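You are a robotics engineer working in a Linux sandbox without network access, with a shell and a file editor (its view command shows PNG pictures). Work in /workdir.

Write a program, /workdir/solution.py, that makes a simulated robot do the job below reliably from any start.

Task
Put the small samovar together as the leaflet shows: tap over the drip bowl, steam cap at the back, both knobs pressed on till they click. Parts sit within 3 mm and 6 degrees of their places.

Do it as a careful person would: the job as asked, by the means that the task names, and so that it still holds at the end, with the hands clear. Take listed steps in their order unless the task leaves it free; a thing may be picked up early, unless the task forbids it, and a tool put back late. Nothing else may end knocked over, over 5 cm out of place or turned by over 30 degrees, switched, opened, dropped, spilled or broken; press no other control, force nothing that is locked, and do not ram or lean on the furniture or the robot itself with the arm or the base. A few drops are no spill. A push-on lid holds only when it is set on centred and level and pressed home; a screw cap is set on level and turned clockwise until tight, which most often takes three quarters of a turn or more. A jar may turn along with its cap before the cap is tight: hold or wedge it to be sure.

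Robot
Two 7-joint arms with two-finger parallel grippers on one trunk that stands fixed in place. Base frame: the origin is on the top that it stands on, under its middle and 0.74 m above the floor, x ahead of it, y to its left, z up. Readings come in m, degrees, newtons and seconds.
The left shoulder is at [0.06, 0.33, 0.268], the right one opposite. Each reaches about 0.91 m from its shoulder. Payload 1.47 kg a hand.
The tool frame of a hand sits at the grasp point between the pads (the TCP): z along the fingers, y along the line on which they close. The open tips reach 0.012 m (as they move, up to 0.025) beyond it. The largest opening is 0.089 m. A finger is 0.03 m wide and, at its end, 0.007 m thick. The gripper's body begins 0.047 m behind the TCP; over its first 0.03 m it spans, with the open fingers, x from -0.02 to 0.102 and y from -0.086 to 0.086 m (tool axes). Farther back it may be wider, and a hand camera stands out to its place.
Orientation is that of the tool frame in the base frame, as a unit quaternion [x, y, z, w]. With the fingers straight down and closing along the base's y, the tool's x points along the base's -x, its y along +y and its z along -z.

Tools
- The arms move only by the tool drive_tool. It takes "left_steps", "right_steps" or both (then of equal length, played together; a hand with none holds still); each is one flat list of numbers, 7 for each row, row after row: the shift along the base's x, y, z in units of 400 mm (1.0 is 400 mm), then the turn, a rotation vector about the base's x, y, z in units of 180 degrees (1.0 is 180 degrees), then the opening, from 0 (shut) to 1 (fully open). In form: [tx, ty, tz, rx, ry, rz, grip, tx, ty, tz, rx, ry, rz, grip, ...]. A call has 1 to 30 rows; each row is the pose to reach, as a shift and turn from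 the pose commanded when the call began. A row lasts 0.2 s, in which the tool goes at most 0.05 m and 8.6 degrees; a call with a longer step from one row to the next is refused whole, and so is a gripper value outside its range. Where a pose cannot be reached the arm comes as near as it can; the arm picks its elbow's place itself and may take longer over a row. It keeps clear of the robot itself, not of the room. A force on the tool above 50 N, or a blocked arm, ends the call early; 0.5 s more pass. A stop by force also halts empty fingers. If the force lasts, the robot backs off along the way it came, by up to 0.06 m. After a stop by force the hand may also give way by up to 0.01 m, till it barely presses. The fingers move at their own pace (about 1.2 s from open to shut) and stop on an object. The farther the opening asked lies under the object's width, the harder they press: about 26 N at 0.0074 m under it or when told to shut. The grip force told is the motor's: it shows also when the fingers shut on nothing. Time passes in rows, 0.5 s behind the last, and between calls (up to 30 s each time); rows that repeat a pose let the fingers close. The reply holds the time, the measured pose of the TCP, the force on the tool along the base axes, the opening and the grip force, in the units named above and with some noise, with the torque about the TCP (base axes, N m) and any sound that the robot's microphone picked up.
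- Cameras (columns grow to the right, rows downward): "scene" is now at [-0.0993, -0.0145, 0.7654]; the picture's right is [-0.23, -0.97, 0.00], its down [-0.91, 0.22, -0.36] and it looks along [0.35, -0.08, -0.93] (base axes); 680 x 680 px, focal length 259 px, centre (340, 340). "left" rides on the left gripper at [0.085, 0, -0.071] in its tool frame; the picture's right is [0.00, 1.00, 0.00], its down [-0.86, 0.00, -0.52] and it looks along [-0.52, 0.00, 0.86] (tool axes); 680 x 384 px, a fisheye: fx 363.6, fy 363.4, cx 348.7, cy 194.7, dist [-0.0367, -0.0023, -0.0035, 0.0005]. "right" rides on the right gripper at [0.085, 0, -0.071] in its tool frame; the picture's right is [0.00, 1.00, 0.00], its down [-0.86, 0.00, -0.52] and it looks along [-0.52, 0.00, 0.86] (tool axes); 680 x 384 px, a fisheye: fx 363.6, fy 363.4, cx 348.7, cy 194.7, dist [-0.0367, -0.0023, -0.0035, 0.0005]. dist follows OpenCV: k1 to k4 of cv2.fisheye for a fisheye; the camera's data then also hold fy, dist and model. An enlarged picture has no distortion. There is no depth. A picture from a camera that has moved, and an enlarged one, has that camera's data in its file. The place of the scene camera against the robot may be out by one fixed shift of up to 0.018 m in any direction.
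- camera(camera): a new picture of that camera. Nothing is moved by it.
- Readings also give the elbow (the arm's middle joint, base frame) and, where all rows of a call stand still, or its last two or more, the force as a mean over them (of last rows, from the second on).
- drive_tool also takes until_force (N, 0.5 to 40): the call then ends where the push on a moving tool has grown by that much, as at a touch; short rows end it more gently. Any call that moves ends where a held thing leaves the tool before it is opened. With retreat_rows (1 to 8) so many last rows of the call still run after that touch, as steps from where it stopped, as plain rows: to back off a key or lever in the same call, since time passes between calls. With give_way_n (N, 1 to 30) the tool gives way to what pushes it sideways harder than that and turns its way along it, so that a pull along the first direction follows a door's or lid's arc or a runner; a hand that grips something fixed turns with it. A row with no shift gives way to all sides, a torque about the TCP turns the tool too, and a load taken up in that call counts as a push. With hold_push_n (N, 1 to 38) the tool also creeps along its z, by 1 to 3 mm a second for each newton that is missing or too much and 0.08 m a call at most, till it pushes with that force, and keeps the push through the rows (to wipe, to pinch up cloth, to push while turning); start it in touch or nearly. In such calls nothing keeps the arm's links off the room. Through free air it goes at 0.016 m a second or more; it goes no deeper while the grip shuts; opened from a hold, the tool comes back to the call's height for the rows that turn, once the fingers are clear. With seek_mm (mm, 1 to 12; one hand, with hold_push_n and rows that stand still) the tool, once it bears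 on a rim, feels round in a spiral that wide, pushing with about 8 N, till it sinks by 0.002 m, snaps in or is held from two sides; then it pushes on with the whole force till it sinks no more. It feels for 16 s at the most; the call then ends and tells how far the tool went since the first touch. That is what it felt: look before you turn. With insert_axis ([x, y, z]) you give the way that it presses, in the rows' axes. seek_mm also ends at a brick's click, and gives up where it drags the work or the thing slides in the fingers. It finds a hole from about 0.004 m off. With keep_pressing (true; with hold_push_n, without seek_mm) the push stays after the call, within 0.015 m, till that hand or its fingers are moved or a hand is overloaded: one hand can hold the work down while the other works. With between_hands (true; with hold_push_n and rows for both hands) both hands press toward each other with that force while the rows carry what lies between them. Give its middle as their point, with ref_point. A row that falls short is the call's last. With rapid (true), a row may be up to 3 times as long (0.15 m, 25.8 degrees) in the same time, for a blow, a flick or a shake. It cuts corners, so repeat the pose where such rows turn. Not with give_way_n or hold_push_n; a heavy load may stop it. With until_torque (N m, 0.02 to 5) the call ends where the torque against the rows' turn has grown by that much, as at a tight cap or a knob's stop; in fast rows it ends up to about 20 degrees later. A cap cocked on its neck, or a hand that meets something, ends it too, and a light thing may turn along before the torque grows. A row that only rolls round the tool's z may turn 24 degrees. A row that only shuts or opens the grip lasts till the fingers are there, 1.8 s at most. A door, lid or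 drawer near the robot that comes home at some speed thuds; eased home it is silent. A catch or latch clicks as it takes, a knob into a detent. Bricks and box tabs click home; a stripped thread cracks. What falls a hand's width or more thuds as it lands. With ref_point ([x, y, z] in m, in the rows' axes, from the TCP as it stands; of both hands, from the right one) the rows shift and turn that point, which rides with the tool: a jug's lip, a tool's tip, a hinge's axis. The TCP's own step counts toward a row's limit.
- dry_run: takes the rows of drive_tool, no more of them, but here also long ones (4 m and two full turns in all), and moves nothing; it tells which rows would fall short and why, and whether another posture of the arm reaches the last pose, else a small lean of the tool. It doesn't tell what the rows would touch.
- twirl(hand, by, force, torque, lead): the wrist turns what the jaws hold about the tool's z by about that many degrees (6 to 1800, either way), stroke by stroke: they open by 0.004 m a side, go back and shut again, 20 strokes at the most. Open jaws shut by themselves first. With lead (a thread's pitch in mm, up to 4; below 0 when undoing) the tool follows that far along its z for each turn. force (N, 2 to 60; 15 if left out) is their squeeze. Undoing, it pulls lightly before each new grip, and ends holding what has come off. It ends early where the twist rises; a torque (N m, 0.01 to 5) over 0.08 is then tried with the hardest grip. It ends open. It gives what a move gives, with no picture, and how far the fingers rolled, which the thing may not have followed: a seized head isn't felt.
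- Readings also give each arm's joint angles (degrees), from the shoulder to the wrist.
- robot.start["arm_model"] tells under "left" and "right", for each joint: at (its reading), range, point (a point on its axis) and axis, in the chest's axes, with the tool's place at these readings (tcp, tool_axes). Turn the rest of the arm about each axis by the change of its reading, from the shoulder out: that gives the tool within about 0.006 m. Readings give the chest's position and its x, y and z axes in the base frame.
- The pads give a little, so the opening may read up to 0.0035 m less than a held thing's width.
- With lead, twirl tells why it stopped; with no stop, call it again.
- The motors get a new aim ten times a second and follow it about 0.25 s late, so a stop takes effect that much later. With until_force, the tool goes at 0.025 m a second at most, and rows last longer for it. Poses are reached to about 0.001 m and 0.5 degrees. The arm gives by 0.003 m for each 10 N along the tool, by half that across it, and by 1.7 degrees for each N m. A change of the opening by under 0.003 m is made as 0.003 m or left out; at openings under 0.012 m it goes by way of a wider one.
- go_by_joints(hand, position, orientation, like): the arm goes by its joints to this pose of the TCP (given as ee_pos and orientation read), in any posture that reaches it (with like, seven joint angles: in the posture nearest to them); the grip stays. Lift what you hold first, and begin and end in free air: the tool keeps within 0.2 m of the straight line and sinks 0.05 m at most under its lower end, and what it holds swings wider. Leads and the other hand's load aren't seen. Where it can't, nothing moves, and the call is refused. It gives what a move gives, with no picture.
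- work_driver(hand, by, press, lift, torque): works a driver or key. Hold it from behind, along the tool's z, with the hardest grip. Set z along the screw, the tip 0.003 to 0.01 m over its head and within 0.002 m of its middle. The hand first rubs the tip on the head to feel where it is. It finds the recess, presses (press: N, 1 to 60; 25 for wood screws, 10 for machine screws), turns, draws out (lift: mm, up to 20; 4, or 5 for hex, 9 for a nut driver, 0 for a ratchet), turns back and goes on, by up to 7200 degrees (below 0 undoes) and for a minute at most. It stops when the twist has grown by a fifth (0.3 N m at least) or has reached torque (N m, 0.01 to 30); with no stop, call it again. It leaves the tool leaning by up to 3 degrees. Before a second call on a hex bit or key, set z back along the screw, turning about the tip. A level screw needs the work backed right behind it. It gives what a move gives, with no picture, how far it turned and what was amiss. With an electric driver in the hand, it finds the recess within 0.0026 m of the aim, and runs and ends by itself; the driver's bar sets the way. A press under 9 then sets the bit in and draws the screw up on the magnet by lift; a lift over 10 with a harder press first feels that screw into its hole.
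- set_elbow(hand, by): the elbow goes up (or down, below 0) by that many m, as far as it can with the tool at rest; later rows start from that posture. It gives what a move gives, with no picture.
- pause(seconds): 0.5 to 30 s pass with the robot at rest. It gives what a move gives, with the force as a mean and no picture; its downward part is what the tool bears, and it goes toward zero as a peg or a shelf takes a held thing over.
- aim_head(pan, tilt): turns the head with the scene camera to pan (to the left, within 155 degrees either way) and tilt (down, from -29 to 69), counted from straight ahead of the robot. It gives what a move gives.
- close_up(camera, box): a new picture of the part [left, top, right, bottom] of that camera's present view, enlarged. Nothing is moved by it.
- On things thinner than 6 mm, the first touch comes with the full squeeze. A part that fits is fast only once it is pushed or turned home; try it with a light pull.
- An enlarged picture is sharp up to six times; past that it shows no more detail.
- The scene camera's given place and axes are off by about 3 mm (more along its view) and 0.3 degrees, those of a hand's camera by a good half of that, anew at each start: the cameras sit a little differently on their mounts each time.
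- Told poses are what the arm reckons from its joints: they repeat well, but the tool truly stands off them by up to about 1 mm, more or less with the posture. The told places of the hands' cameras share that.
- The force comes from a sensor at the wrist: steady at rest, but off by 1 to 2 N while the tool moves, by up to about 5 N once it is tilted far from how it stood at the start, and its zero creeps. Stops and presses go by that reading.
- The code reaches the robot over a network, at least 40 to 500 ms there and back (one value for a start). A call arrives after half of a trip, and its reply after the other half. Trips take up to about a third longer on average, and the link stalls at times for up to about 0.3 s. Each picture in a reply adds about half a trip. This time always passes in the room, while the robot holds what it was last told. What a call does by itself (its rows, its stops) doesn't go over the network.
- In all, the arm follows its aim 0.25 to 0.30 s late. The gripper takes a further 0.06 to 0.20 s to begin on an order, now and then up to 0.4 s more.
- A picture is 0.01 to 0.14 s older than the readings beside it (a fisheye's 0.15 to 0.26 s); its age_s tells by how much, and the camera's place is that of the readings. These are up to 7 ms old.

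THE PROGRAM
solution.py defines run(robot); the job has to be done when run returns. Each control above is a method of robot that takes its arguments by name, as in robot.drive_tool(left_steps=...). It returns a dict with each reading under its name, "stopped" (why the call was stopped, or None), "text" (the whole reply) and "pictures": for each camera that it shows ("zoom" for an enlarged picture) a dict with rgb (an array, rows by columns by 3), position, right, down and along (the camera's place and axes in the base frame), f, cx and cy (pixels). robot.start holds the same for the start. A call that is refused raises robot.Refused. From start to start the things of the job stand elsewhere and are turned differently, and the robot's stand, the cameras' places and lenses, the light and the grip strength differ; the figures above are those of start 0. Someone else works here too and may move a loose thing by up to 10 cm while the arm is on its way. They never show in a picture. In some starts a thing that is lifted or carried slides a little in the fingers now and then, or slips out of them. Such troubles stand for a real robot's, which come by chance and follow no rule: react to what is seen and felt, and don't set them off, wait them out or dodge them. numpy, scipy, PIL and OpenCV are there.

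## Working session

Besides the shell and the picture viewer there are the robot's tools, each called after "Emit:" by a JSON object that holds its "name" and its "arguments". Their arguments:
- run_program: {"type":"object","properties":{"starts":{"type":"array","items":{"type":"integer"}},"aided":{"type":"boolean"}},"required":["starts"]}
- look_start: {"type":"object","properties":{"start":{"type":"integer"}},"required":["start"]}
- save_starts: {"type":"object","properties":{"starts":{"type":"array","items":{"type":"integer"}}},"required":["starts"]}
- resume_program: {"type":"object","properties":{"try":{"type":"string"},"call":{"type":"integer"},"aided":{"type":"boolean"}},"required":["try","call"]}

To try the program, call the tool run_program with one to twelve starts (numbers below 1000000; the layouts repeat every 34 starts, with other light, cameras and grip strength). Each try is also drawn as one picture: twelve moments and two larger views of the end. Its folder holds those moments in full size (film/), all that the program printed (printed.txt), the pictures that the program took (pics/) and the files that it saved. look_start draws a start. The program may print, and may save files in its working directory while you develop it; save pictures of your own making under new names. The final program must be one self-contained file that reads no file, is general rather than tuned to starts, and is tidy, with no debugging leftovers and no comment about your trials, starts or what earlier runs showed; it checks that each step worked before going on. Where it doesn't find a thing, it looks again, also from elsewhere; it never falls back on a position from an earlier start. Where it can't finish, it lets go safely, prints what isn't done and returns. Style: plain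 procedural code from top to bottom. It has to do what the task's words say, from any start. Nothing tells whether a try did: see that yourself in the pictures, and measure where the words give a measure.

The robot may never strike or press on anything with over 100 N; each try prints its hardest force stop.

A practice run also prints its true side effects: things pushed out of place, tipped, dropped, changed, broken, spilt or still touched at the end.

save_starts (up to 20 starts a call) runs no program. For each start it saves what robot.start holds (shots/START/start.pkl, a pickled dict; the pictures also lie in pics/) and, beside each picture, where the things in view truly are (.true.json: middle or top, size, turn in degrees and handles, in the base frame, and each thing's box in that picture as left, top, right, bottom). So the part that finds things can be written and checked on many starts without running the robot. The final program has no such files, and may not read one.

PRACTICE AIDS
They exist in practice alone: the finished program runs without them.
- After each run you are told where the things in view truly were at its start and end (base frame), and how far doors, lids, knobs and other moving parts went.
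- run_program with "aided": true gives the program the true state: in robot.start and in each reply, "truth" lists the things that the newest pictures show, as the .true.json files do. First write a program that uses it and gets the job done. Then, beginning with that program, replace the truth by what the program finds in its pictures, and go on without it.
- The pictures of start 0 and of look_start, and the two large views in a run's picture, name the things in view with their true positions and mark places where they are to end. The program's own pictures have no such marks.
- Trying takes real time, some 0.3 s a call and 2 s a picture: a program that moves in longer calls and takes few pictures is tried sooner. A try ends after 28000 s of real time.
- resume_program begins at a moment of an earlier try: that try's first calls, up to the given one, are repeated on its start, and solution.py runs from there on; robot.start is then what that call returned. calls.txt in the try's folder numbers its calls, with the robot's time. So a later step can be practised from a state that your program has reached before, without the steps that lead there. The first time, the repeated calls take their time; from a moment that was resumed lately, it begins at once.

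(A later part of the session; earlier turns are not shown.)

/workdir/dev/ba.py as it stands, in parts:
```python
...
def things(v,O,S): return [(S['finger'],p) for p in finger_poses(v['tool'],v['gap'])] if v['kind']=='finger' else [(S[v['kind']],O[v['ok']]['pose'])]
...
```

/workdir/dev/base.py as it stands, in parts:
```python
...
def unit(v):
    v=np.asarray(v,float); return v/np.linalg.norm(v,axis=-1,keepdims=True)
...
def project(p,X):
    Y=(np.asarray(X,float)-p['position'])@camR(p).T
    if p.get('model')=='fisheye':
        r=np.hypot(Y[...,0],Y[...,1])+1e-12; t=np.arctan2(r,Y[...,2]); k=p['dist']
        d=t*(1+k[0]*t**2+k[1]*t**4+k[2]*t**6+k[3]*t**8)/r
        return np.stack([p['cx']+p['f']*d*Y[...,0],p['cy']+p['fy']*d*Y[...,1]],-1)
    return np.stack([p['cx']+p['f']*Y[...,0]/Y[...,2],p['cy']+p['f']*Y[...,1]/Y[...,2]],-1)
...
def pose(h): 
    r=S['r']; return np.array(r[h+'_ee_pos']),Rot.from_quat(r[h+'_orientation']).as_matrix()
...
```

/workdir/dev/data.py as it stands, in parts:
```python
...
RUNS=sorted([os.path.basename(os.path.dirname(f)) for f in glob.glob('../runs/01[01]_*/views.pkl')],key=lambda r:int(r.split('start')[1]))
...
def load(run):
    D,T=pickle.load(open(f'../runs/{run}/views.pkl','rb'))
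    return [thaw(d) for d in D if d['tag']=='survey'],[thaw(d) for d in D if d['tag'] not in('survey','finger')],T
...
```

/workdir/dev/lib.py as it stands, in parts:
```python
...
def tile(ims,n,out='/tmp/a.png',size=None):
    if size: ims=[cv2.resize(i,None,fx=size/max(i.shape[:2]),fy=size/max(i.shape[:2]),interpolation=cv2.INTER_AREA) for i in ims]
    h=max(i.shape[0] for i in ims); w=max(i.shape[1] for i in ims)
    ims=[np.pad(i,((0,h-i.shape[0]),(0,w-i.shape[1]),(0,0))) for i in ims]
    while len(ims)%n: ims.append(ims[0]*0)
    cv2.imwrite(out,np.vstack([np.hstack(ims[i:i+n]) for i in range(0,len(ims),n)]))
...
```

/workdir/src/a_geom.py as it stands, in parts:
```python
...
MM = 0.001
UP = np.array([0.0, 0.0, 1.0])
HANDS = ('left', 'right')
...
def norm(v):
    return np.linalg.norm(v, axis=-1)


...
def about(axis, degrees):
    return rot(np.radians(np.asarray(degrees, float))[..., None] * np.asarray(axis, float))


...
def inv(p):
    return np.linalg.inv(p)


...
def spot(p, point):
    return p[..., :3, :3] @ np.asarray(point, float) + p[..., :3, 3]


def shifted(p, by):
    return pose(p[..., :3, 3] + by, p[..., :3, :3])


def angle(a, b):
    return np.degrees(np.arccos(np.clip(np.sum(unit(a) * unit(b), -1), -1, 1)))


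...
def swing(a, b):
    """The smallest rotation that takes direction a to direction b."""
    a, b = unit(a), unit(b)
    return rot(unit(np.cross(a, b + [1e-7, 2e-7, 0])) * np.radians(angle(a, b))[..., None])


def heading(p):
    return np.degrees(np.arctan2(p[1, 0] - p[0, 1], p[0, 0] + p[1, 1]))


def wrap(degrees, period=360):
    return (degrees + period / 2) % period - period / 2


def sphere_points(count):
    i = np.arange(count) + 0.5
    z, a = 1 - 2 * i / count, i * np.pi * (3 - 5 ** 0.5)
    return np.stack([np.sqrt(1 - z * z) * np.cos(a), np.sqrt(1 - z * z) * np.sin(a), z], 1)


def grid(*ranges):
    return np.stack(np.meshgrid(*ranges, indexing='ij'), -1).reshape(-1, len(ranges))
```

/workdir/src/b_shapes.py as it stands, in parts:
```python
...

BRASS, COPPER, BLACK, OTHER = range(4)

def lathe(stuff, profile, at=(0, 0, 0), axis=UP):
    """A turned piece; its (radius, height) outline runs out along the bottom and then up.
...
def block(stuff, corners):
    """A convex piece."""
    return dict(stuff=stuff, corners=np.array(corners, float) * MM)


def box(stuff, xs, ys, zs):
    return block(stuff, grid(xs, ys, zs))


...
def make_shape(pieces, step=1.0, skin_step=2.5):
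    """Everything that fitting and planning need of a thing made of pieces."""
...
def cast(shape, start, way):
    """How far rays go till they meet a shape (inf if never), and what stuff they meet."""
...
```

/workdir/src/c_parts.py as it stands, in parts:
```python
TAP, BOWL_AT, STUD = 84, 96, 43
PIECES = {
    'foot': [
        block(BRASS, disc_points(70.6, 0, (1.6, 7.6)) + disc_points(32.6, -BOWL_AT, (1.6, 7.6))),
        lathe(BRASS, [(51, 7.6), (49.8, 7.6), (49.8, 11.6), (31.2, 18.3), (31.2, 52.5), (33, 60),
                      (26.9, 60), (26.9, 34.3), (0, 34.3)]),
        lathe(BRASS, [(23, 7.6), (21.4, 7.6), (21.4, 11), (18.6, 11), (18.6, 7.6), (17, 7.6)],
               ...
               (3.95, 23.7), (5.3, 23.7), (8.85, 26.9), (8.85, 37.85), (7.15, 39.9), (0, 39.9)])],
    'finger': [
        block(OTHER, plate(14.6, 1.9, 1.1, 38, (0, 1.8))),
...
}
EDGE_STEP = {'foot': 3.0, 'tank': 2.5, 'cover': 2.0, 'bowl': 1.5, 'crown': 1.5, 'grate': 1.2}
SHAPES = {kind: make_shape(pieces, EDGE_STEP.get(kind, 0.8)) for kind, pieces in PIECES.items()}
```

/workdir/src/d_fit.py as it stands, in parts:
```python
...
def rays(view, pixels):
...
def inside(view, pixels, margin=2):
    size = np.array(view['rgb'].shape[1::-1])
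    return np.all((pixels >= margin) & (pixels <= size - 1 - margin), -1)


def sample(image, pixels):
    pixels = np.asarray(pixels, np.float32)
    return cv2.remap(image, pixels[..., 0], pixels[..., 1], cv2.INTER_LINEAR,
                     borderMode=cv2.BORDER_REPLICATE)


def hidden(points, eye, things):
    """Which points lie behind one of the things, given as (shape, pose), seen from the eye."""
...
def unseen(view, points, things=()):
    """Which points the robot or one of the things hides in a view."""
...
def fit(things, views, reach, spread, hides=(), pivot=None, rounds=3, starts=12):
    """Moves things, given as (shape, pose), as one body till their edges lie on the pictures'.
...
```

View /tmp/a.png

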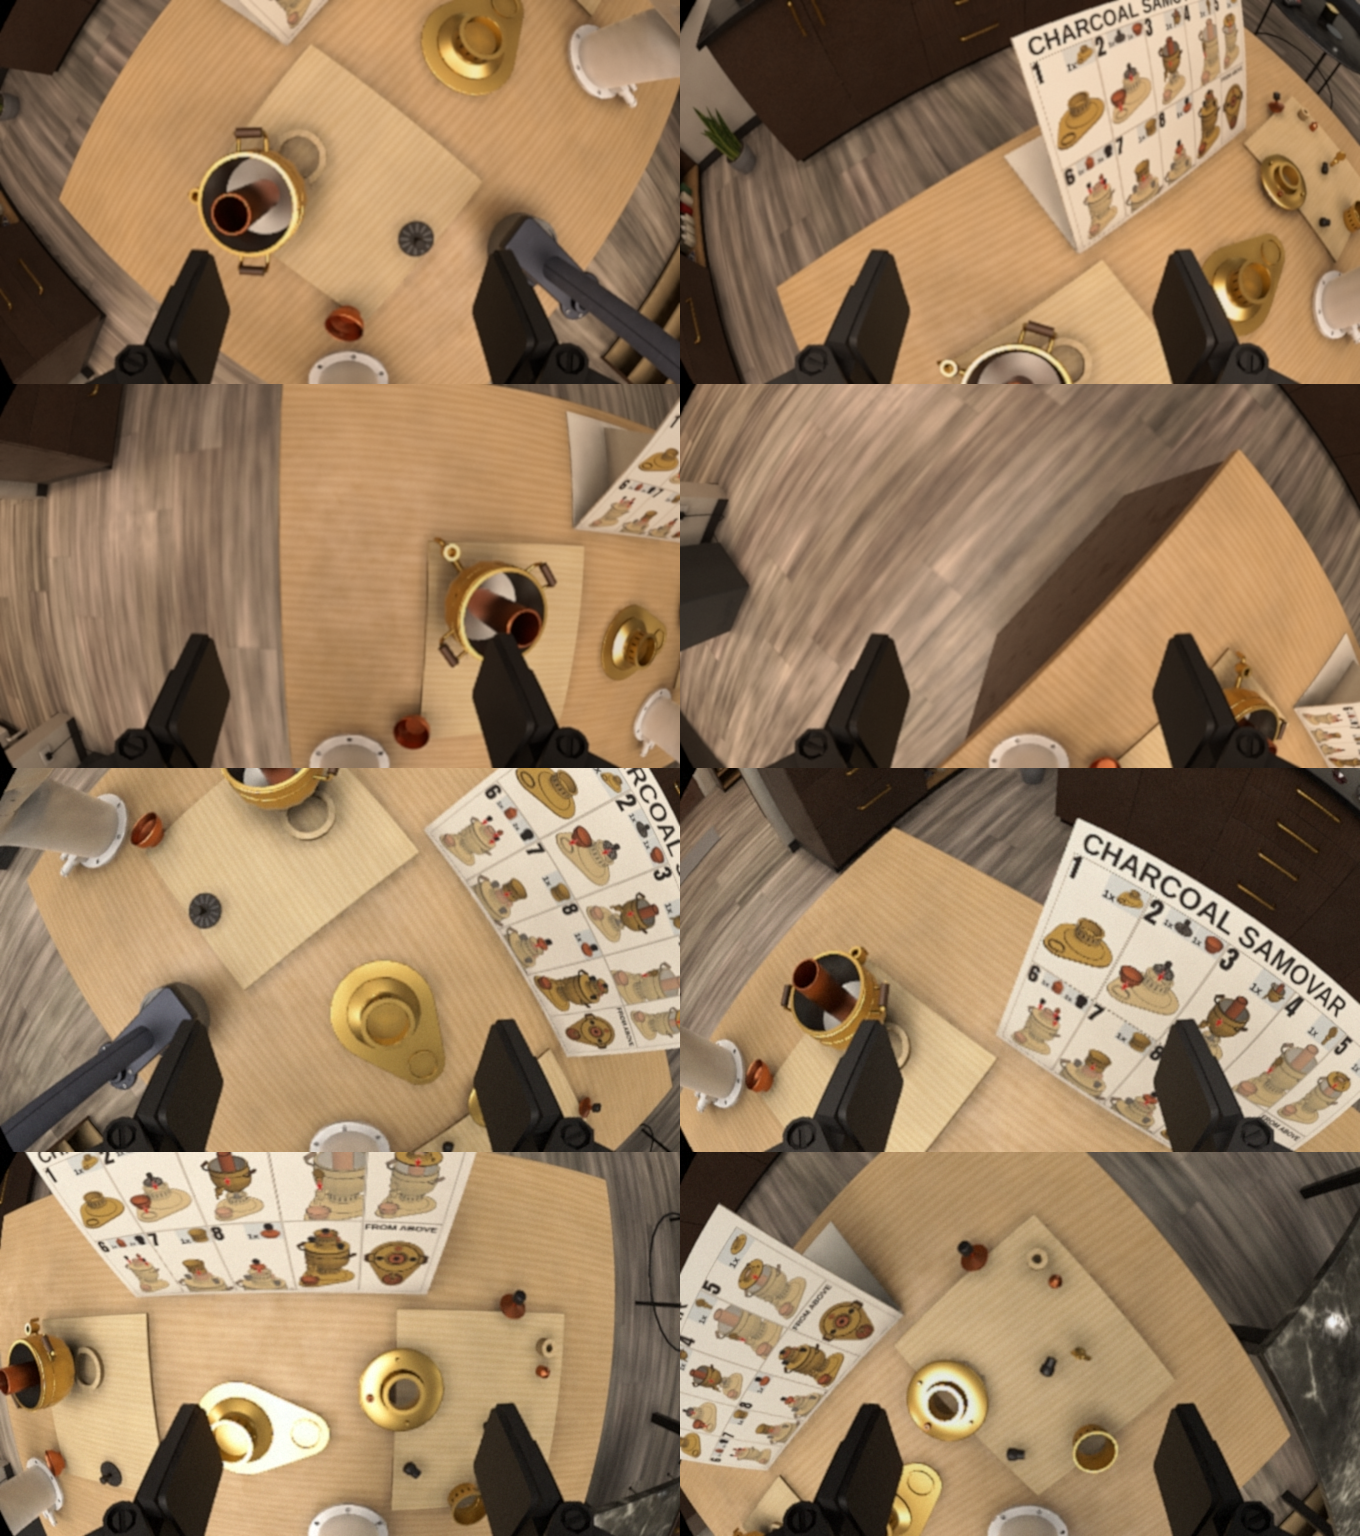

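```bash
cd /workdir && python - <<'EOF'
import re
p='src/b_shapes.py'; s=open(p).read()
s=s.replace("BRASS, COPPER, BLACK, OTHER = range(4)","BRASS, COPPER, BLACK, OTHER, BOARD, PAPER = range(6)")
open(p,'w').write(s)
p='src/c_parts.py'; s=open(p).read()
s=s.replace("""    'finger': [""","""    'tank board': [
        box(BOARD, (-130, 130), (-150, 150), (0, 9)),
        lathe(BOARD, [(35, 9), (35, 22), (28, 22), (28, 9)], (0, 65, 0))],
    'parts board': [
        box(BOARD, (-130, 130), (-150, 150), (0, 9)),
        lathe(BOARD, [(13, 9), (13, 30), (6, 30), (6, 9)], (90, 100, 0))],
    'leaflet': [
        block(PAPER, [(x, y + d, z) for x in (-210, 210) for d in (0, 4)
                      for y, z in ((-96.5, 0), (28, 265))]),
        box(PAPER, (-210, 210), (-94, 96.5), (0, 3))],
    'finger': [""")
s=s[:s.index("EDGE_STEP")]+"""EDGE_STEP = {'foot': 3.0, 'tank': 2.5, 'cover': 2.0, 'bowl': 1.5, 'crown': 1.5, 'grate': 1.2,
             'tank board': 4.0, 'parts board': 4.0, 'leaflet': 7.0}
SHAPES = {kind: make_shape(pieces, EDGE_STEP.get(kind, 0.8), 7.0 if kind == 'leaflet' else 2.5)
          for kind, pieces in PIECES.items()}
"""
open(p,'w').write(s)
EOF
cat > src/e_find.py <<'EOF'
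# ---------------------------------------------------------------- finding things by their colour

COARSE = 4


def ramp(values, middle, width):
    return np.clip((values - middle) / width + 0.5, 0, 1)


def tones(view):
    """Redness, blueness and brightness of each pixel, as logarithms."""
    red, green, blue = np.log(view['image'] + 10).transpose(2, 0, 1)
    return np.dstack([red - green, blue - green, green])


def wood_tone(views):
    """The table's colour as one camera sees it."""
    points = grid(np.arange(0.12, 0.45, 0.01), np.arange(-0.35, 0.35, 0.01), [0])
    seen = []
    for view in views:
        pixels = project(view, points)
        seen.append(sample(tones(view), pixels[None])[0, inside(view, pixels) & ~unseen(view, points)])
    return np.median(np.vstack(seen), 0)


def paint(view, wood):
    """Gives a view maps of how much its pixels look like each stuff and which the robot hides."""
    tone = tones(view) - wood.astype(np.float32)
    woody = norm(tone[..., :2]) < 0.07
    red, blue, light = tone.transpose(2, 0, 1)
    light = light - (np.median(light[woody]) if woody.mean() > 0.02 else 0)
    copper = ramp(red + 0.3 * blue, 0.16, 0.1)
    brass = np.maximum(ramp(-blue - 1.3 * red, 0.13, 0.1), ramp(light, 0.3, 0.1) * ramp(-red, 0.12, 0.08))
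    black = ramp(2 * np.maximum(blue, 0) - light, 0.85, 0.4) * (1 - copper) * (1 - brass)
    paper = ramp(blue, 0.14, 0.08) * ramp(light, -0.2, 0.2)
    other = np.max([brass, copper, black, paper], 0)
    board = ramp(0.6 * blue - red + 0.15 * light, 0.02, 0.12)
    maps = [np.maximum(m, 0.35 * other) for m in (brass, copper, black)] + [other, board, paper]
    view['stuff'] = [m.astype(np.float32) for m in maps]
    rows, columns = (np.arange(0, n + COARSE, COARSE) for n in red.shape)
    view['rays'] = rays(view, np.dstack(np.meshgrid(columns, rows)))
    view['robot'] = unseen(view, view['camera'][:3, 3] + 3 * view['rays'].reshape(-1, 3))
    return view


def free_map(view, things):
    """A coarse map of the pixels that show neither the robot nor one of the things."""
    eye = view['camera'][:3, 3]
    taken = view['robot'] | hidden(eye + 3 * view['rays'].reshape(-1, 3), eye, things)
    free = ~taken.reshape(view['rays'].shape[:2])
    return cv2.erode(free.astype(np.float32), np.ones((2, 2)) if False else cv2.getStructuringElement(cv2.MORPH_CROSS, (3, 3)))


def look_up(view, free, points, stuffs):
    """For an image of points: how well a view shows them, and that times their likeness to stuffs."""
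    pixels = project(view, points)
    weight = sample(free, pixels / COARSE) * inside(view, pixels)
    return [weight] + [weight * sample(view['stuff'][stuff], pixels) for stuff in stuffs]


def stuffs_of(shape):
    return sorted({int(s) for piece in shape['pieces'] for s in np.atleast_1d(piece['stuff'])})


def plan_points(middle, half, cell, height):
    steps = np.arange(-half, half + 1) * cell
    return (grid(steps, steps, [height]) + [*middle[:2], 0]).reshape(len(steps), len(steps), 3)


def likely_places(shape, views, frees, middle, reach, count):
    """Places within reach of middle where a patch of a shape's size and colour lies on the table."""
    cell, stuffs = max(shape['radius'] / 7, 3 * MM), stuffs_of(shape)
    points = plan_points(middle, int((reach + 2 * shape['radius']) / cell), cell,
                         shape['middle'][2] + 3 * MM)
    weight = own = 0
    for view, free in zip(views, frees):
        maps = look_up(view, free, points, stuffs)
        weight, own = weight + maps[0], own + np.max(maps[1:], 0)
    near, wide = (cv2.GaussianBlur(own, (0, 0), size) / (cv2.GaussianBlur(weight, (0, 0), size) + 0.3)
                  for size in np.array([0.4, 1.1]) * shape['radius'] / cell)
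    score = (near - wide) * (1.2 - wide)
    peaks = (score >= cv2.dilate(score, np.ones((7, 7)))) & (score > 0.01)
    peaks &= norm(points[..., :2] - middle[:2]) < reach
    peaks &= (points[..., 0] > -0.1) & (points[..., 0] < 0.8)
    return points[peaks][np.argsort(-score[peaks])[:count]]


def match(shape, poses, views, frees, shifts=7, lifts=(0,)):
    """Compares a shape's silhouettes at poses with the views, each at its best small shift.

    Returns the shifted poses and how well they agree, from 0 to 1.
    """
    cell, half, stuffs = shape['radius'] / 12, 22, stuffs_of(shape)
    middle, side = spot(poses, shape['middle']).mean(0), 2 * half + 1
    around = BOARD if BOARD in stuffs else OTHER
    shared = joint = area = 0
    for view, free in zip(views, frees):
        eye = view['camera'][:3, 3]
        maps = np.array([look_up(view, free, plan_points(middle, half + shifts, cell, middle[2] + lift),
                                 stuffs + [around]) for lift in lifts])
        if angle(eye - middle, UP) > 62 or maps[0, 0, -half - shifts, -half - shifts] + maps[0, 0].mean() < 0.2:
            continue
        windows = np.lib.stride_tricks.sliding_window_view(maps, (side, side), (2, 3))
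        windows = windows.transpose(1, 0, 2, 3, 4, 5).reshape(len(stuffs) + 2, -1, side * side)
        way = unit(plan_points(middle, half, cell, middle[2]).reshape(-1, 3) - eye)
        labels = np.full((len(poses), side * side), -1)
        for label, p in zip(labels, poses):
            near = norm(np.cross(spot(p, shape['middle']) - eye, way)) < shape['radius']
            far, stuff = cast(shape, spot(inv(p), eye), way[near] @ p[:3, :3])
            label[near] = np.where(np.isinf(far), -1, stuff)
        body = (labels >= 0).astype(np.float32)
        halo = np.array([cv2.dilate(b.reshape(side, side), np.ones((7, 7))).ravel() for b in body]) - body
        shared = shared + sum((labels == s).astype(np.float32) @ w.T for s, w in zip(stuffs, windows[1:]))
        joint = joint + body @ windows[0].T + halo @ windows[-1].T
        area = np.maximum(area, body.sum(1, keepdims=True))
    if np.ndim(shared) == 0:
        return poses, np.zeros(len(poses))
    score = shared / (joint + 0.15 * area + 1)
    steps = np.arange(-shifts, shifts + 1) * cell
    return shifted(poses, grid(lifts, steps, steps)[score.argmax(1)][:, [1, 2, 0]]), score.max(1)
EOF
cd dev && cat > t5.py <<'EOF'
from data import *
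ims=[]
for run,ids in(('011_start8',[0,6,7]),('011_start3',[0,4,7]),('011_start12',[2,6])):
    S,C,T=load(run)
    W={h:wood_tone([v for v in S if v['hand']==h]) for h in HANDS}
    for i in ids:
        t0=time.time(); v=paint(S[i],W[S[i]['hand']]); print(time.time()-t0)
        m=v['stuff']; im=m[0][...,None]*[0,200,255]+m[1][...,None]*[0,0,255]+m[2][...,None]*[255,0,0]
        pure=[np.clip((m[k]-.35*m[3])/.65,0,1)[...,None] for k in range(3)]
        im=pure[0]*[0,220,255]+pure[1]*[0,0,255]+pure[2]*[255,60,0]+m[5][...,None]*[255,255,255]+((1-m[3])*m[4])[...,None]*[0,120,0]
        f=cv2.resize(free_map(v,[]),None,fx=4,fy=4)[2:386,2:682]
        ims.append(np.clip(im*(0.4+0.6*f[...,None]),0,255).astype(np.uint8))
tile(ims,2)
EOF
python t5.py
```

```text
0.0901336669921875
0.046823978424072266
0.031330108642578125
0.028278112411499023
0.029014110565185547
0.030054807662963867
0.027512311935424805
0.027636051177978516
```

View /tmp/a.png

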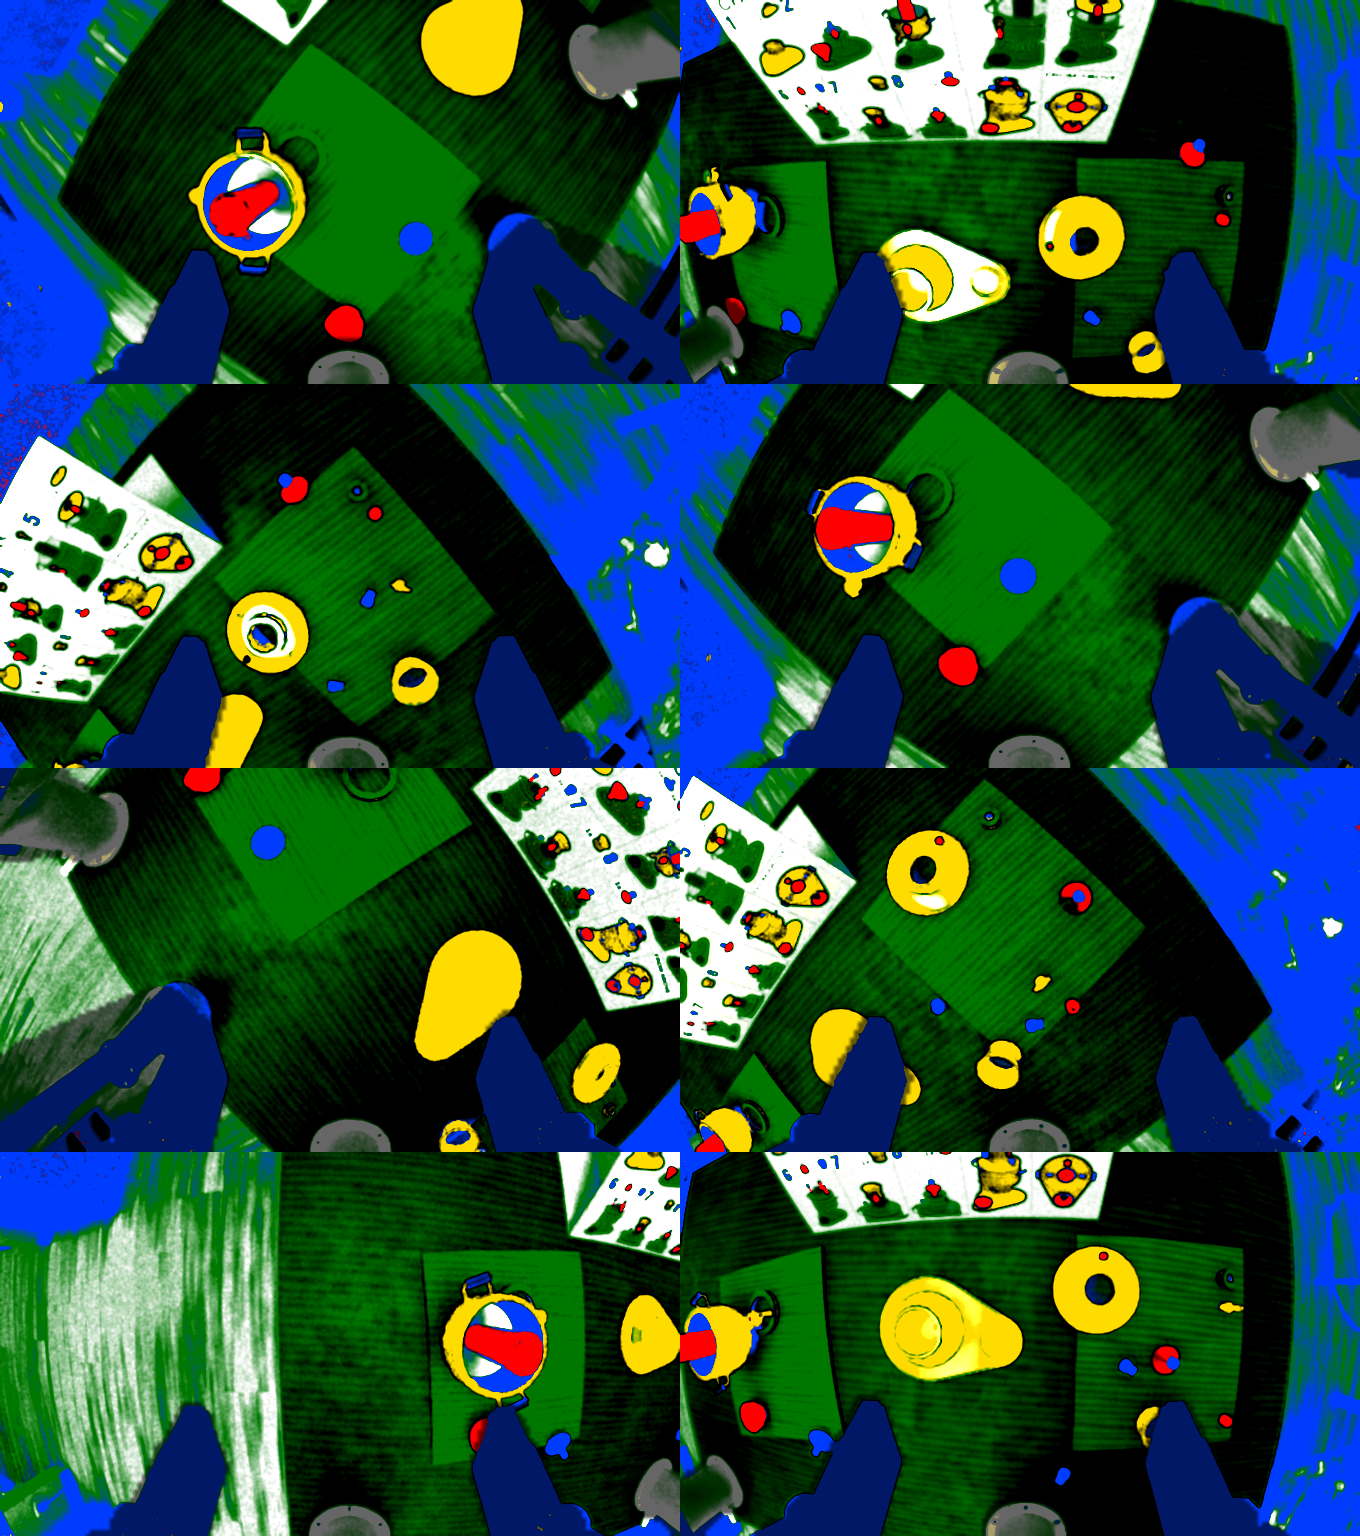

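```bash
cd /workdir && python - <<'EOF'
p='src/e_find.py'; s=open(p).read()
s=s.replace("np.ones((2, 2)) if False else cv2.getStructuringElement(cv2.MORPH_CROSS, (3, 3)))","cv2.getStructuringElement(cv2.MORPH_CROSS, (3, 3)))")
s=s.replace("board = ramp(0.6 * blue - red + 0.15 * light, 0.02, 0.12)","board = ramp(0.6 * blue - red + 0.15 * light, 0.02, 0.25)")
s=s.replace("    around = BOARD if BOARD in stuffs else OTHER\n","").replace("stuffs + [around]","stuffs + [OTHER]")
s+='''

def solids(things):
    return [(SHAPES[thing['kind']], thing['pose']) for thing in things]


def tall(things):
    return [thing for thing in things if 'board' not in thing['kind']]


def find_flat(kind, views, others):
    """The pose of a board or of the leaflet's stand, from the step in colour round its base."""
    shape, cell = SHAPES[kind], 5 * MM
    points = plan_points([0.3, 0], 190, cell, 5 * MM)
    weight = own = 0
    for view in views:
        maps = look_up(view, free_map(view, solids(tall(others))), points, stuffs_of(shape) + [OTHER])
        plain = 1 - maps[2] if 'board' in kind else 1
        weight, own = weight + maps[0] * plain, own + maps[1] * plain
    size, local = shape['hull'].max(0)[:2], plan_points([0, 0], 55, cell, 0)
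    apart = (points[..., 0] > 0.1) & (points[..., 0] < 0.8)
    for other in others:
        apart &= norm(points - other['pose'][:3, 3]) > (0.2 if 'board' in other['kind'] else 0)
    tries = []
    for yaw in range(-180, 0, 3):
        flat = (local @ about(UP, yaw))[..., :2]
        score = 0
        for axis, sign in grid((0, 1), (-1, 1)):
            out, within = sign * flat[..., axis] - size[axis], np.abs(flat[..., 1 - axis]) < size[1 - axis]
            means, seen = [], 1
            for band in (np.abs(out + 2 * cell) < 2 * cell, np.abs(out - 2 * cell) < 2 * cell):
                kernel = (band & within) / np.float32(np.sum(band & within))
                total = cv2.filter2D(weight, -1, kernel)
                means.append(cv2.filter2D(own, -1, kernel) / (total + 1e-3))
                seen = np.minimum(seen, total / 0.5)
            score = score + np.clip(means[0] - means[1], -0.1, 0.35) * seen
        best = np.unravel_index(np.argmax(score * apart), apart.shape)
        tries.append((score[best], pose(points[best] * [1, 1, 0], about(UP, yaw))))
    guess = max(tries, key=lambda t: t[0])[1]
    fits = []
    for p in (guess, guess @ pose(turn=about(UP, 180))):
        move, found = fit([(shape, p)], views, 15 * MM, [10 * MM, 10 * MM, 0, 0, 0, 3],
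                          solids(tall(others)), rounds=4)
        fits.append((found, move @ p))
    return max(fits, key=lambda f: f[0])[::-1]


def resting(shape, place, turns):
    """Poses of a shape turned in these ways and lying on the table with its middle over place."""
    low = ((shape['hull'] - shape['middle']) @ turns[:, 2].T).min(0)
    return pose(place * [1, 1, 0] - low[:, None] * UP, turns) @ pose(-shape['middle'])


def ways_to_lie(kind, count, most_tilt):
    axes = np.vstack([UP, -UP, sphere_points(count)])
    turns = swing(UP, axes[angle(axes, UP) <= most_tilt])
    spins = about(UP, {'foot': range(0, 360, 10), 'tank': range(0, 360, 20),
                       'plug': range(0, 180, 45)}.get(kind, [0]))
    return (turns[:, None] @ spins).reshape(-1, 3, 3)


def free_ways(kind, p, shift, tilt, spin):
    """Rows of the ways in which a part at p may be off; a round one has no turn about its axis."""
    ways = np.zeros((6, 6))
    ways[:3, :3] = np.eye(3) * shift
    ways[3:, 3:] = p[:3, :3].T * [[tilt], [tilt], [spin if kind in KEYED else 0]]
    return ways


def best_spin(kind, p, views, hides):
    """Turns a keyed part about its axis to where its edges and colours fit best."""
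    tries = []
    for spin in range(0, KEYED[kind], 15):
        q = p @ pose(turn=about(UP, spin))
        move, found = fit([(SHAPES[kind], q)], views, 4 * MM, free_ways(kind, q, 0.3 * MM, 0.3, 7),
                          hides, rounds=2, starts=5)
        if kind == 'cover':
            vent = spot(move @ q, [0, STUD * MM, 0.017])[None, None]
            found += 0.2 * np.mean([sample(v['stuff'][COPPER], project(v, vent)) for v in views])
        tries.append((found, move @ q))
    return max(tries, key=lambda t: t[0])[1]


def identify(kind, views, others, middle, reach, fine=False):
    """Looks for a part within reach of middle. Returns its pose and how sure that is."""
    shape, hides = SHAPES[kind], solids(tall(others))
    frees = [free_map(view, hides) for view in views]
    best = np.eye(4), 0
    for most_tilt in {'foot': [1], 'tank': [1, 180]}.get(kind, [180]):
        turns, tries = ways_to_lie(kind, 120 if fine and kind != 'tank' else 50, most_tilt), []
        for place in likely_places(shape, views, frees, middle, reach, 4):
            poses = resting(shape, place, turns)
            tries += zip(*match(shape, poses, views, frees, lifts=(0, 4.5 * MM, 9 * MM)))
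        tries.sort(key=lambda t: -t[1])
        for p, likeness in tries[:8 if fine else 4]:
            if likeness > 0.8 * tries[0][1]:
                ways = free_ways(kind, p, shape['radius'] / 15 + MM, 8 if most_tilt > 1 else 2, 12)
                move, found = fit([(shape, p)], views, shape['radius'] / 8 + MM, ways, hides, rounds=4)
                likeness = match(shape, (move @ p)[None], views, frees, 0)[1][0]
                best = max(best, (move @ p, (likeness + found) / 2), key=lambda b: b[1])
        if best[1] > 0.65:
            break
    if kind in ('cover', 'plug') and best[1] > 0:
        return best_spin(kind, best[0], views, hides), best[1]
    return best
'''
open(p,'w').write(s)
p='src/c_parts.py'; s=open(p).read()
s=s.replace("PIECES = {","KEYED = {'foot': 360, 'tank': 360, 'cover': 360, 'plug': 180}\nPIECES = {")
open(p,'w').write(s)
EOF
cd dev && cat > t6.py <<'EOF'
from data import *
R=pickle.load(open('refs.pkl','rb'))
def prep(run):
    S,C,T=load(run)
    W={h:wood_tone([v for v in S if v['hand']==h]) for h in HANDS}
    for v in S+C: paint(v,W[v['hand']])
    return S,C,T
def err(kind,p,refs):
    s=SHAPES[kind]; o=min([o for o in refs if o['kind']==kind],key=lambda o:norm(spot(o['pose'],s['middle'])-spot(p,s['middle'])))
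    q=o['pose']; d=norm(spot(q,s['middle'])-spot(p,s['middle']))*1000; a=angle(p[:3,2],q[:3,2])
    y=wrap(heading(inv(q)@p),KEYED[kind]) if kind in KEYED else 0
    return d,a,y
if __name__=='__main__':
  for run in RUNS[int(sys.argv[1])::2]:
    S,C,T=prep(run); things=[]; line=run[4:]+' '; t0=time.time()
    p,q=find_flat('leaflet',S,things); things.append(dict(kind='leaflet',pose=p))
    t=[t for t in T if 'leaflet' in t['name']][0]; line+=f"L {q:.2f} {((p[:2,3]-t['centre'][:2])*1000).round()} {wrap(heading(p)-t['yaw']):.0f} t{time.time()-t0:.0f}|"
    for kind in('foot','tank','cover','crown','bowl','grate','damper','plug','cap','knob','knob'):
        t0=time.time(); p,q=identify(kind,S,things,np.array([.3,0,0]),.85); things.append(dict(kind=kind,pose=p))
        d,a,y=err(kind,p,R[run]); line+=f" {kind} {q:.2f} {d:.0f}/{a:.0f}"+(f"/{y:.0f}" if kind in KEYED else '')+f" t{time.time()-t0:.0f}"
    for kind in('tank board','parts board'):
        p,q=find_flat(kind,S,things); things.append(dict(kind=kind,pose=p))
        t=min([t for t in T if 'board' in t['name']],key=lambda t:norm(p[:3,3]-t['centre'])); line+=f"|{t['name'][8]} {q:.2f} {((p[:2,3]-t['centre'][:2])*1000).round()} {wrap(heading(p)-t['yaw']):.0f}"
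    print(line,flush=True)
EOF
export OMP_NUM_THREADS=1 OPENBLAS_NUM_THREADS=1; (timeout 560 python t6.py 0 > /tmp/o0 2>&1 & timeout 560 python t6.py 1 > /tmp/o1 2>&1; wait); cat /tmp/o0 /tmp/o1
```

```text
start0 L 0.77 [ 2. -0.] -0 t4| foot 0.87 2/1/0 t1 tank 0.86 1/0/0 t2 cover 0.83 1/1/-0 t3 crown 0.83 1/2 t1 bowl 0.93 2/2 t1 grate 0.87 2/1 t1 damper 0.84 1/3 t1 plug 0.77 5/4/1 t2 cap 0.73 5/96 t1 knob 0.82 3/10 t1 knob 0.81 1/2 t1|p 0.73 [-1.  0.] -180|t 0.77 [-1. -1.] -179
start2 L 0.82 [2. 0.] 0 t4| foot 0.89 2/0/1 t2 tank 0.84 0/0/-0 t2 cover 0.87 1/1/-0 t4 crown 0.85 2/3 t1 bowl 0.94 1/1 t1 grate 0.90 1/1 t1 damper 0.81 3/1 t1 plug 0.74 2/1/-1 t3 cap 0.77 1/5 t1 knob 0.85 2/10 t1 knob 0.83 2/5 t1|p 0.72 [-1.  2.] -0|t 0.85 [-1.  2.] 180
start4 L 0.59 [112. 114.] 90 t5| foot 0.84 4/1/-0 t2 tank 0.83 1/0/-0 t2 cover 0.82 2/1/1 t3 crown 0.88 3/1 t1 bowl 0.89 1/1 t1 grate 0.87 2/3 t1 damper 0.83 3/5 t1 plug 0.74 3/4/1 t3 cap 0.73 10/130 t1 knob 0.78 3/11 t1 knob 0.70 2/39 t1|p 0.74 [-2.  1.] -0|t 0.76 [1. 2.] 180
start7 L 0.84 [ 4. -0.] -0 t5| foot 0.88 2/0/0 t2 tank 0.84 1/0/0 t2 cover 0.85 1/1/-0 t4 crown 0.82 2/4 t1 bowl 0.92 4/1 t1 grate 0.87 2/1 t1 damper 0.78 3/1 t1 plug 0.73 2/2/3 t3 cap 0.77 4/172 t1 knob 0.83 1/0 t1 knob 0.80 2/16 t1|t 0.89 [1. 1.] -0|p 0.91 [0. 0.] -0
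start9 L 0.79 [ 2. -0.] -0 t5| foot 0.90 2/1/0 t2 tank 0.84 2/1/-0 t2 cover 0.83 1/1/-1 t4 crown 0.80 3/3 t1 bowl 0.91 3/2 t1 grate 0.87 2/1 t1 damper 0.84 1/2 t1 plug 0.77 1/1/2 t2 cap 0.75 5/95 t1 knob 0.83 2/11 t1 knob 0.81 1/26 t1|p 0.74 [0. 1.] 180|t 0.83 [1. 2.] -180
start12 L 0.82 [ 3. -0.] -0 t5| foot 0.89 2/0/1 t2 tank 0.85 1/0/-0 t3 cover 0.85 2/2/0 t4 crown 0.82 3/2 t1 bowl 0.92 2/1 t1 grate 0.87 2/1 t1 damper 0.83 2/2 t1 plug 0.74 2/2/-1 t3 cap 0.77 2/6 t1 knob 0.84 3/2 t1 knob 0.72 589/127 t1|p 0.72 [0. 1.] -180|t 0.84 [0. 2.] 180
start17 L 0.74 [ 1. -1.] -0 t5| foot 0.90 3/1/0 t2 tank 0.85 1/1/-0 t2 cover 0.85 1/1/1 t4 crown 0.73 3/1 t1 bowl 0.89 2/2 t1 grate 0.90 2/2 t1 damper 0.81 2/2 t1 plug 0.79 3/3/25 t3 cap 0.75 3/2 t1 knob 0.84 2/25 t1 knob 0.66 405/116 t1|p 0.78 [-0.  0.] -0|t 0.78 [-0.  1.] -180
start1 L 0.79 [ 2. -1.] -0 t4| foot 0.87 1/0/0 t2 tank 0.83 0/0/-0 t2 cover 0.83 1/0/-0 t3 crown 0.80 2/1 t1 bowl 0.91 1/2 t1 grate 0.86 1/1 t1 damper 0.78 1/2 t1 plug 0.72 2/1/2 t2 cap 0.74 2/2 t1 knob 0.79 1/55 t1 knob 0.79 1/8 t1|p 0.76 [-0. -0.] 180|t 0.82 [0. 1.] -180
start3 L 0.82 [ 3. -1.] 0 t4| foot 0.88 1/0/-1 t2 tank 0.84 1/0/-8 t2 cover 0.83 2/1/0 t4 crown 0.79 3/1 t1 bowl 0.90 2/2 t1 grate 0.88 2/1 t1 damper 0.82 3/2 t1 plug 0.72 2/2/-0 t2 cap 0.73 7/163 t1 knob 0.83 4/31 t1 knob 0.82 2/2 t1|t 0.88 [1. 1.] -0|p 0.90 [ 2. -0.] 0
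start6 L 0.78 [2. 0.] -0 t5| foot 0.87 1/0/1 t2 tank 0.84 1/0/-0 t3 cover 0.85 1/0/0 t4 crown 0.84 2/0 t1 bowl 0.91 2/4 t1 grate 0.87 2/1 t1 damper 0.83 2/2 t1 plug 0.73 2/2/-1 t3 cap 0.73 6/167 t1 knob 0.80 2/48 t1 knob 0.77 2/143 t1|t 0.85 [1. 1.] -0|p 0.87 [-1.  1.] -0
start8 L 0.72 [ 1. -1.] 0 t5| foot 0.88 1/1/0 t2 tank 0.82 1/0/3 t2 cover 0.83 1/2/-2 t4 crown 0.80 2/5 t1 bowl 0.88 2/3 t1 grate 0.85 3/1 t1 damper 0.80 2/1 t2 plug 0.71 3/4/1 t3 cap 0.71 0/4 t1 knob 0.79 0/2 t1 knob 0.74 1/46 t1|p 0.73 [-1.  0.] -180|t 0.75 [-0.  1.] 180
start10 L 0.75 [ 1. -1.] -0 t5| foot 0.89 1/0/-0 t2 tank 0.80 1/0/0 t2 cover 0.83 1/0/1 t5 crown 0.79 3/3 t1 bowl 0.89 2/3 t1 grate 0.86 3/1 t1 damper 0.84 1/4 t2 plug 0.78 2/0/-4 t3 cap 0.83 2/1 t1 knob 0.76 1/27 t1 knob 0.78 1/30 t1|t 0.85 [ 1. -1.] -0|p 0.86 [-0.  0.] 0
start13 L 0.82 [3. 1.] 0 t5| foot 0.88 1/0/0 t2 tank 0.84 1/0/0 t2 cover 0.84 1/0/-0 t4 crown 0.81 1/2 t1 bowl 0.90 1/4 t1 grate 0.88 2/0 t1 damper 0.80 3/1 t1 plug 0.78 3/3/0 t2 cap 0.71 12/122 t1 knob 0.86 3/167 t1 knob 0.76 2/11 t1|p 0.75 [-0.  0.] -180|t 0.78 [-1.  1.] 180
start18 L 0.84 [ 2. -0.] 0 t5| foot 0.89 1/0/0 t2 tank 0.86 2/4/2 t23 cover 0.85 2/1/1 t4 crown 0.87 1/1 t1 bowl 0.90 1/1 t1 grate 0.89 1/0 t1 damper 0.81 1/2 t1 plug 0.83 2/1/-27 t3 cap 0.75 1/3 t1 knob 0.83 1/8 t1 knob 0.82 1/4 t1|p 0.88 [ 1. -1.] 1|t 0.80 [-1. -1.] -180
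```

```bash
cd /workdir/dev && cat > t7.py <<'EOF'
from t6 import *
ims=[]
for run in('011_start12','011_start17'):
    S,C,T=prep(run); things=[dict(kind=o['kind'],pose=o['pose']) for o in R[run] if o['kind']!='knob']
    things.append(dict(kind='leaflet',pose=find_flat('leaflet',S,[])[0]))
    shape=SHAPES['knob']; frees=[free_map(v,solids(things)) for v in S]
    print([o['t']['centre'] for o in R[run] if o['kind']=='knob'])
    P=likely_places(shape,S,frees,np.array([.3,0,0]),.85,6); print(P)
    for c in list(P[:3])+[o['t']['centre'] for o in R[run] if o['kind']=='knob']:
        for v,f in zip(S,frees):
            u=project(v,c); im=cv2.getRectSubPix(np.ascontiguousarray(v['rgb'][:,:,::-1]),(50,50),(float(np.clip(u[0],-99,999)),float(np.clip(u[1],-99,999))))
            w=look_up(v,f,np.array(c)[None,None],[])[0][0,0]
            ims.append(label(cv2.resize(im,None,fx=2,fy=2),f'{w:.1f}'))
tile(ims,8)
EOF
python t7.py
```

```text
[[0.171, -0.383, 0.009], [0.333, -0.465, 0.019]]
[[ 0.174  -0.381   0.0155]
 [ 0.336  -0.465   0.0155]
 [ 0.375   0.123   0.0155]
 [ 0.378   0.168   0.0155]
 [ 0.033  -0.03    0.0155]
 [ 0.027   0.033   0.0155]]
[[0.272, -0.355, 0.009], [0.216, -0.556, 0.019]]
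[[ 0.216  -0.558   0.0155]
 [ 0.273  -0.354   0.0155]
 [ 0.342   0.165   0.0155]
 [ 0.042  -0.021   0.0155]
 [-0.069   0.414   0.0155]
 [ 0.309   0.162   0.0155]]
```

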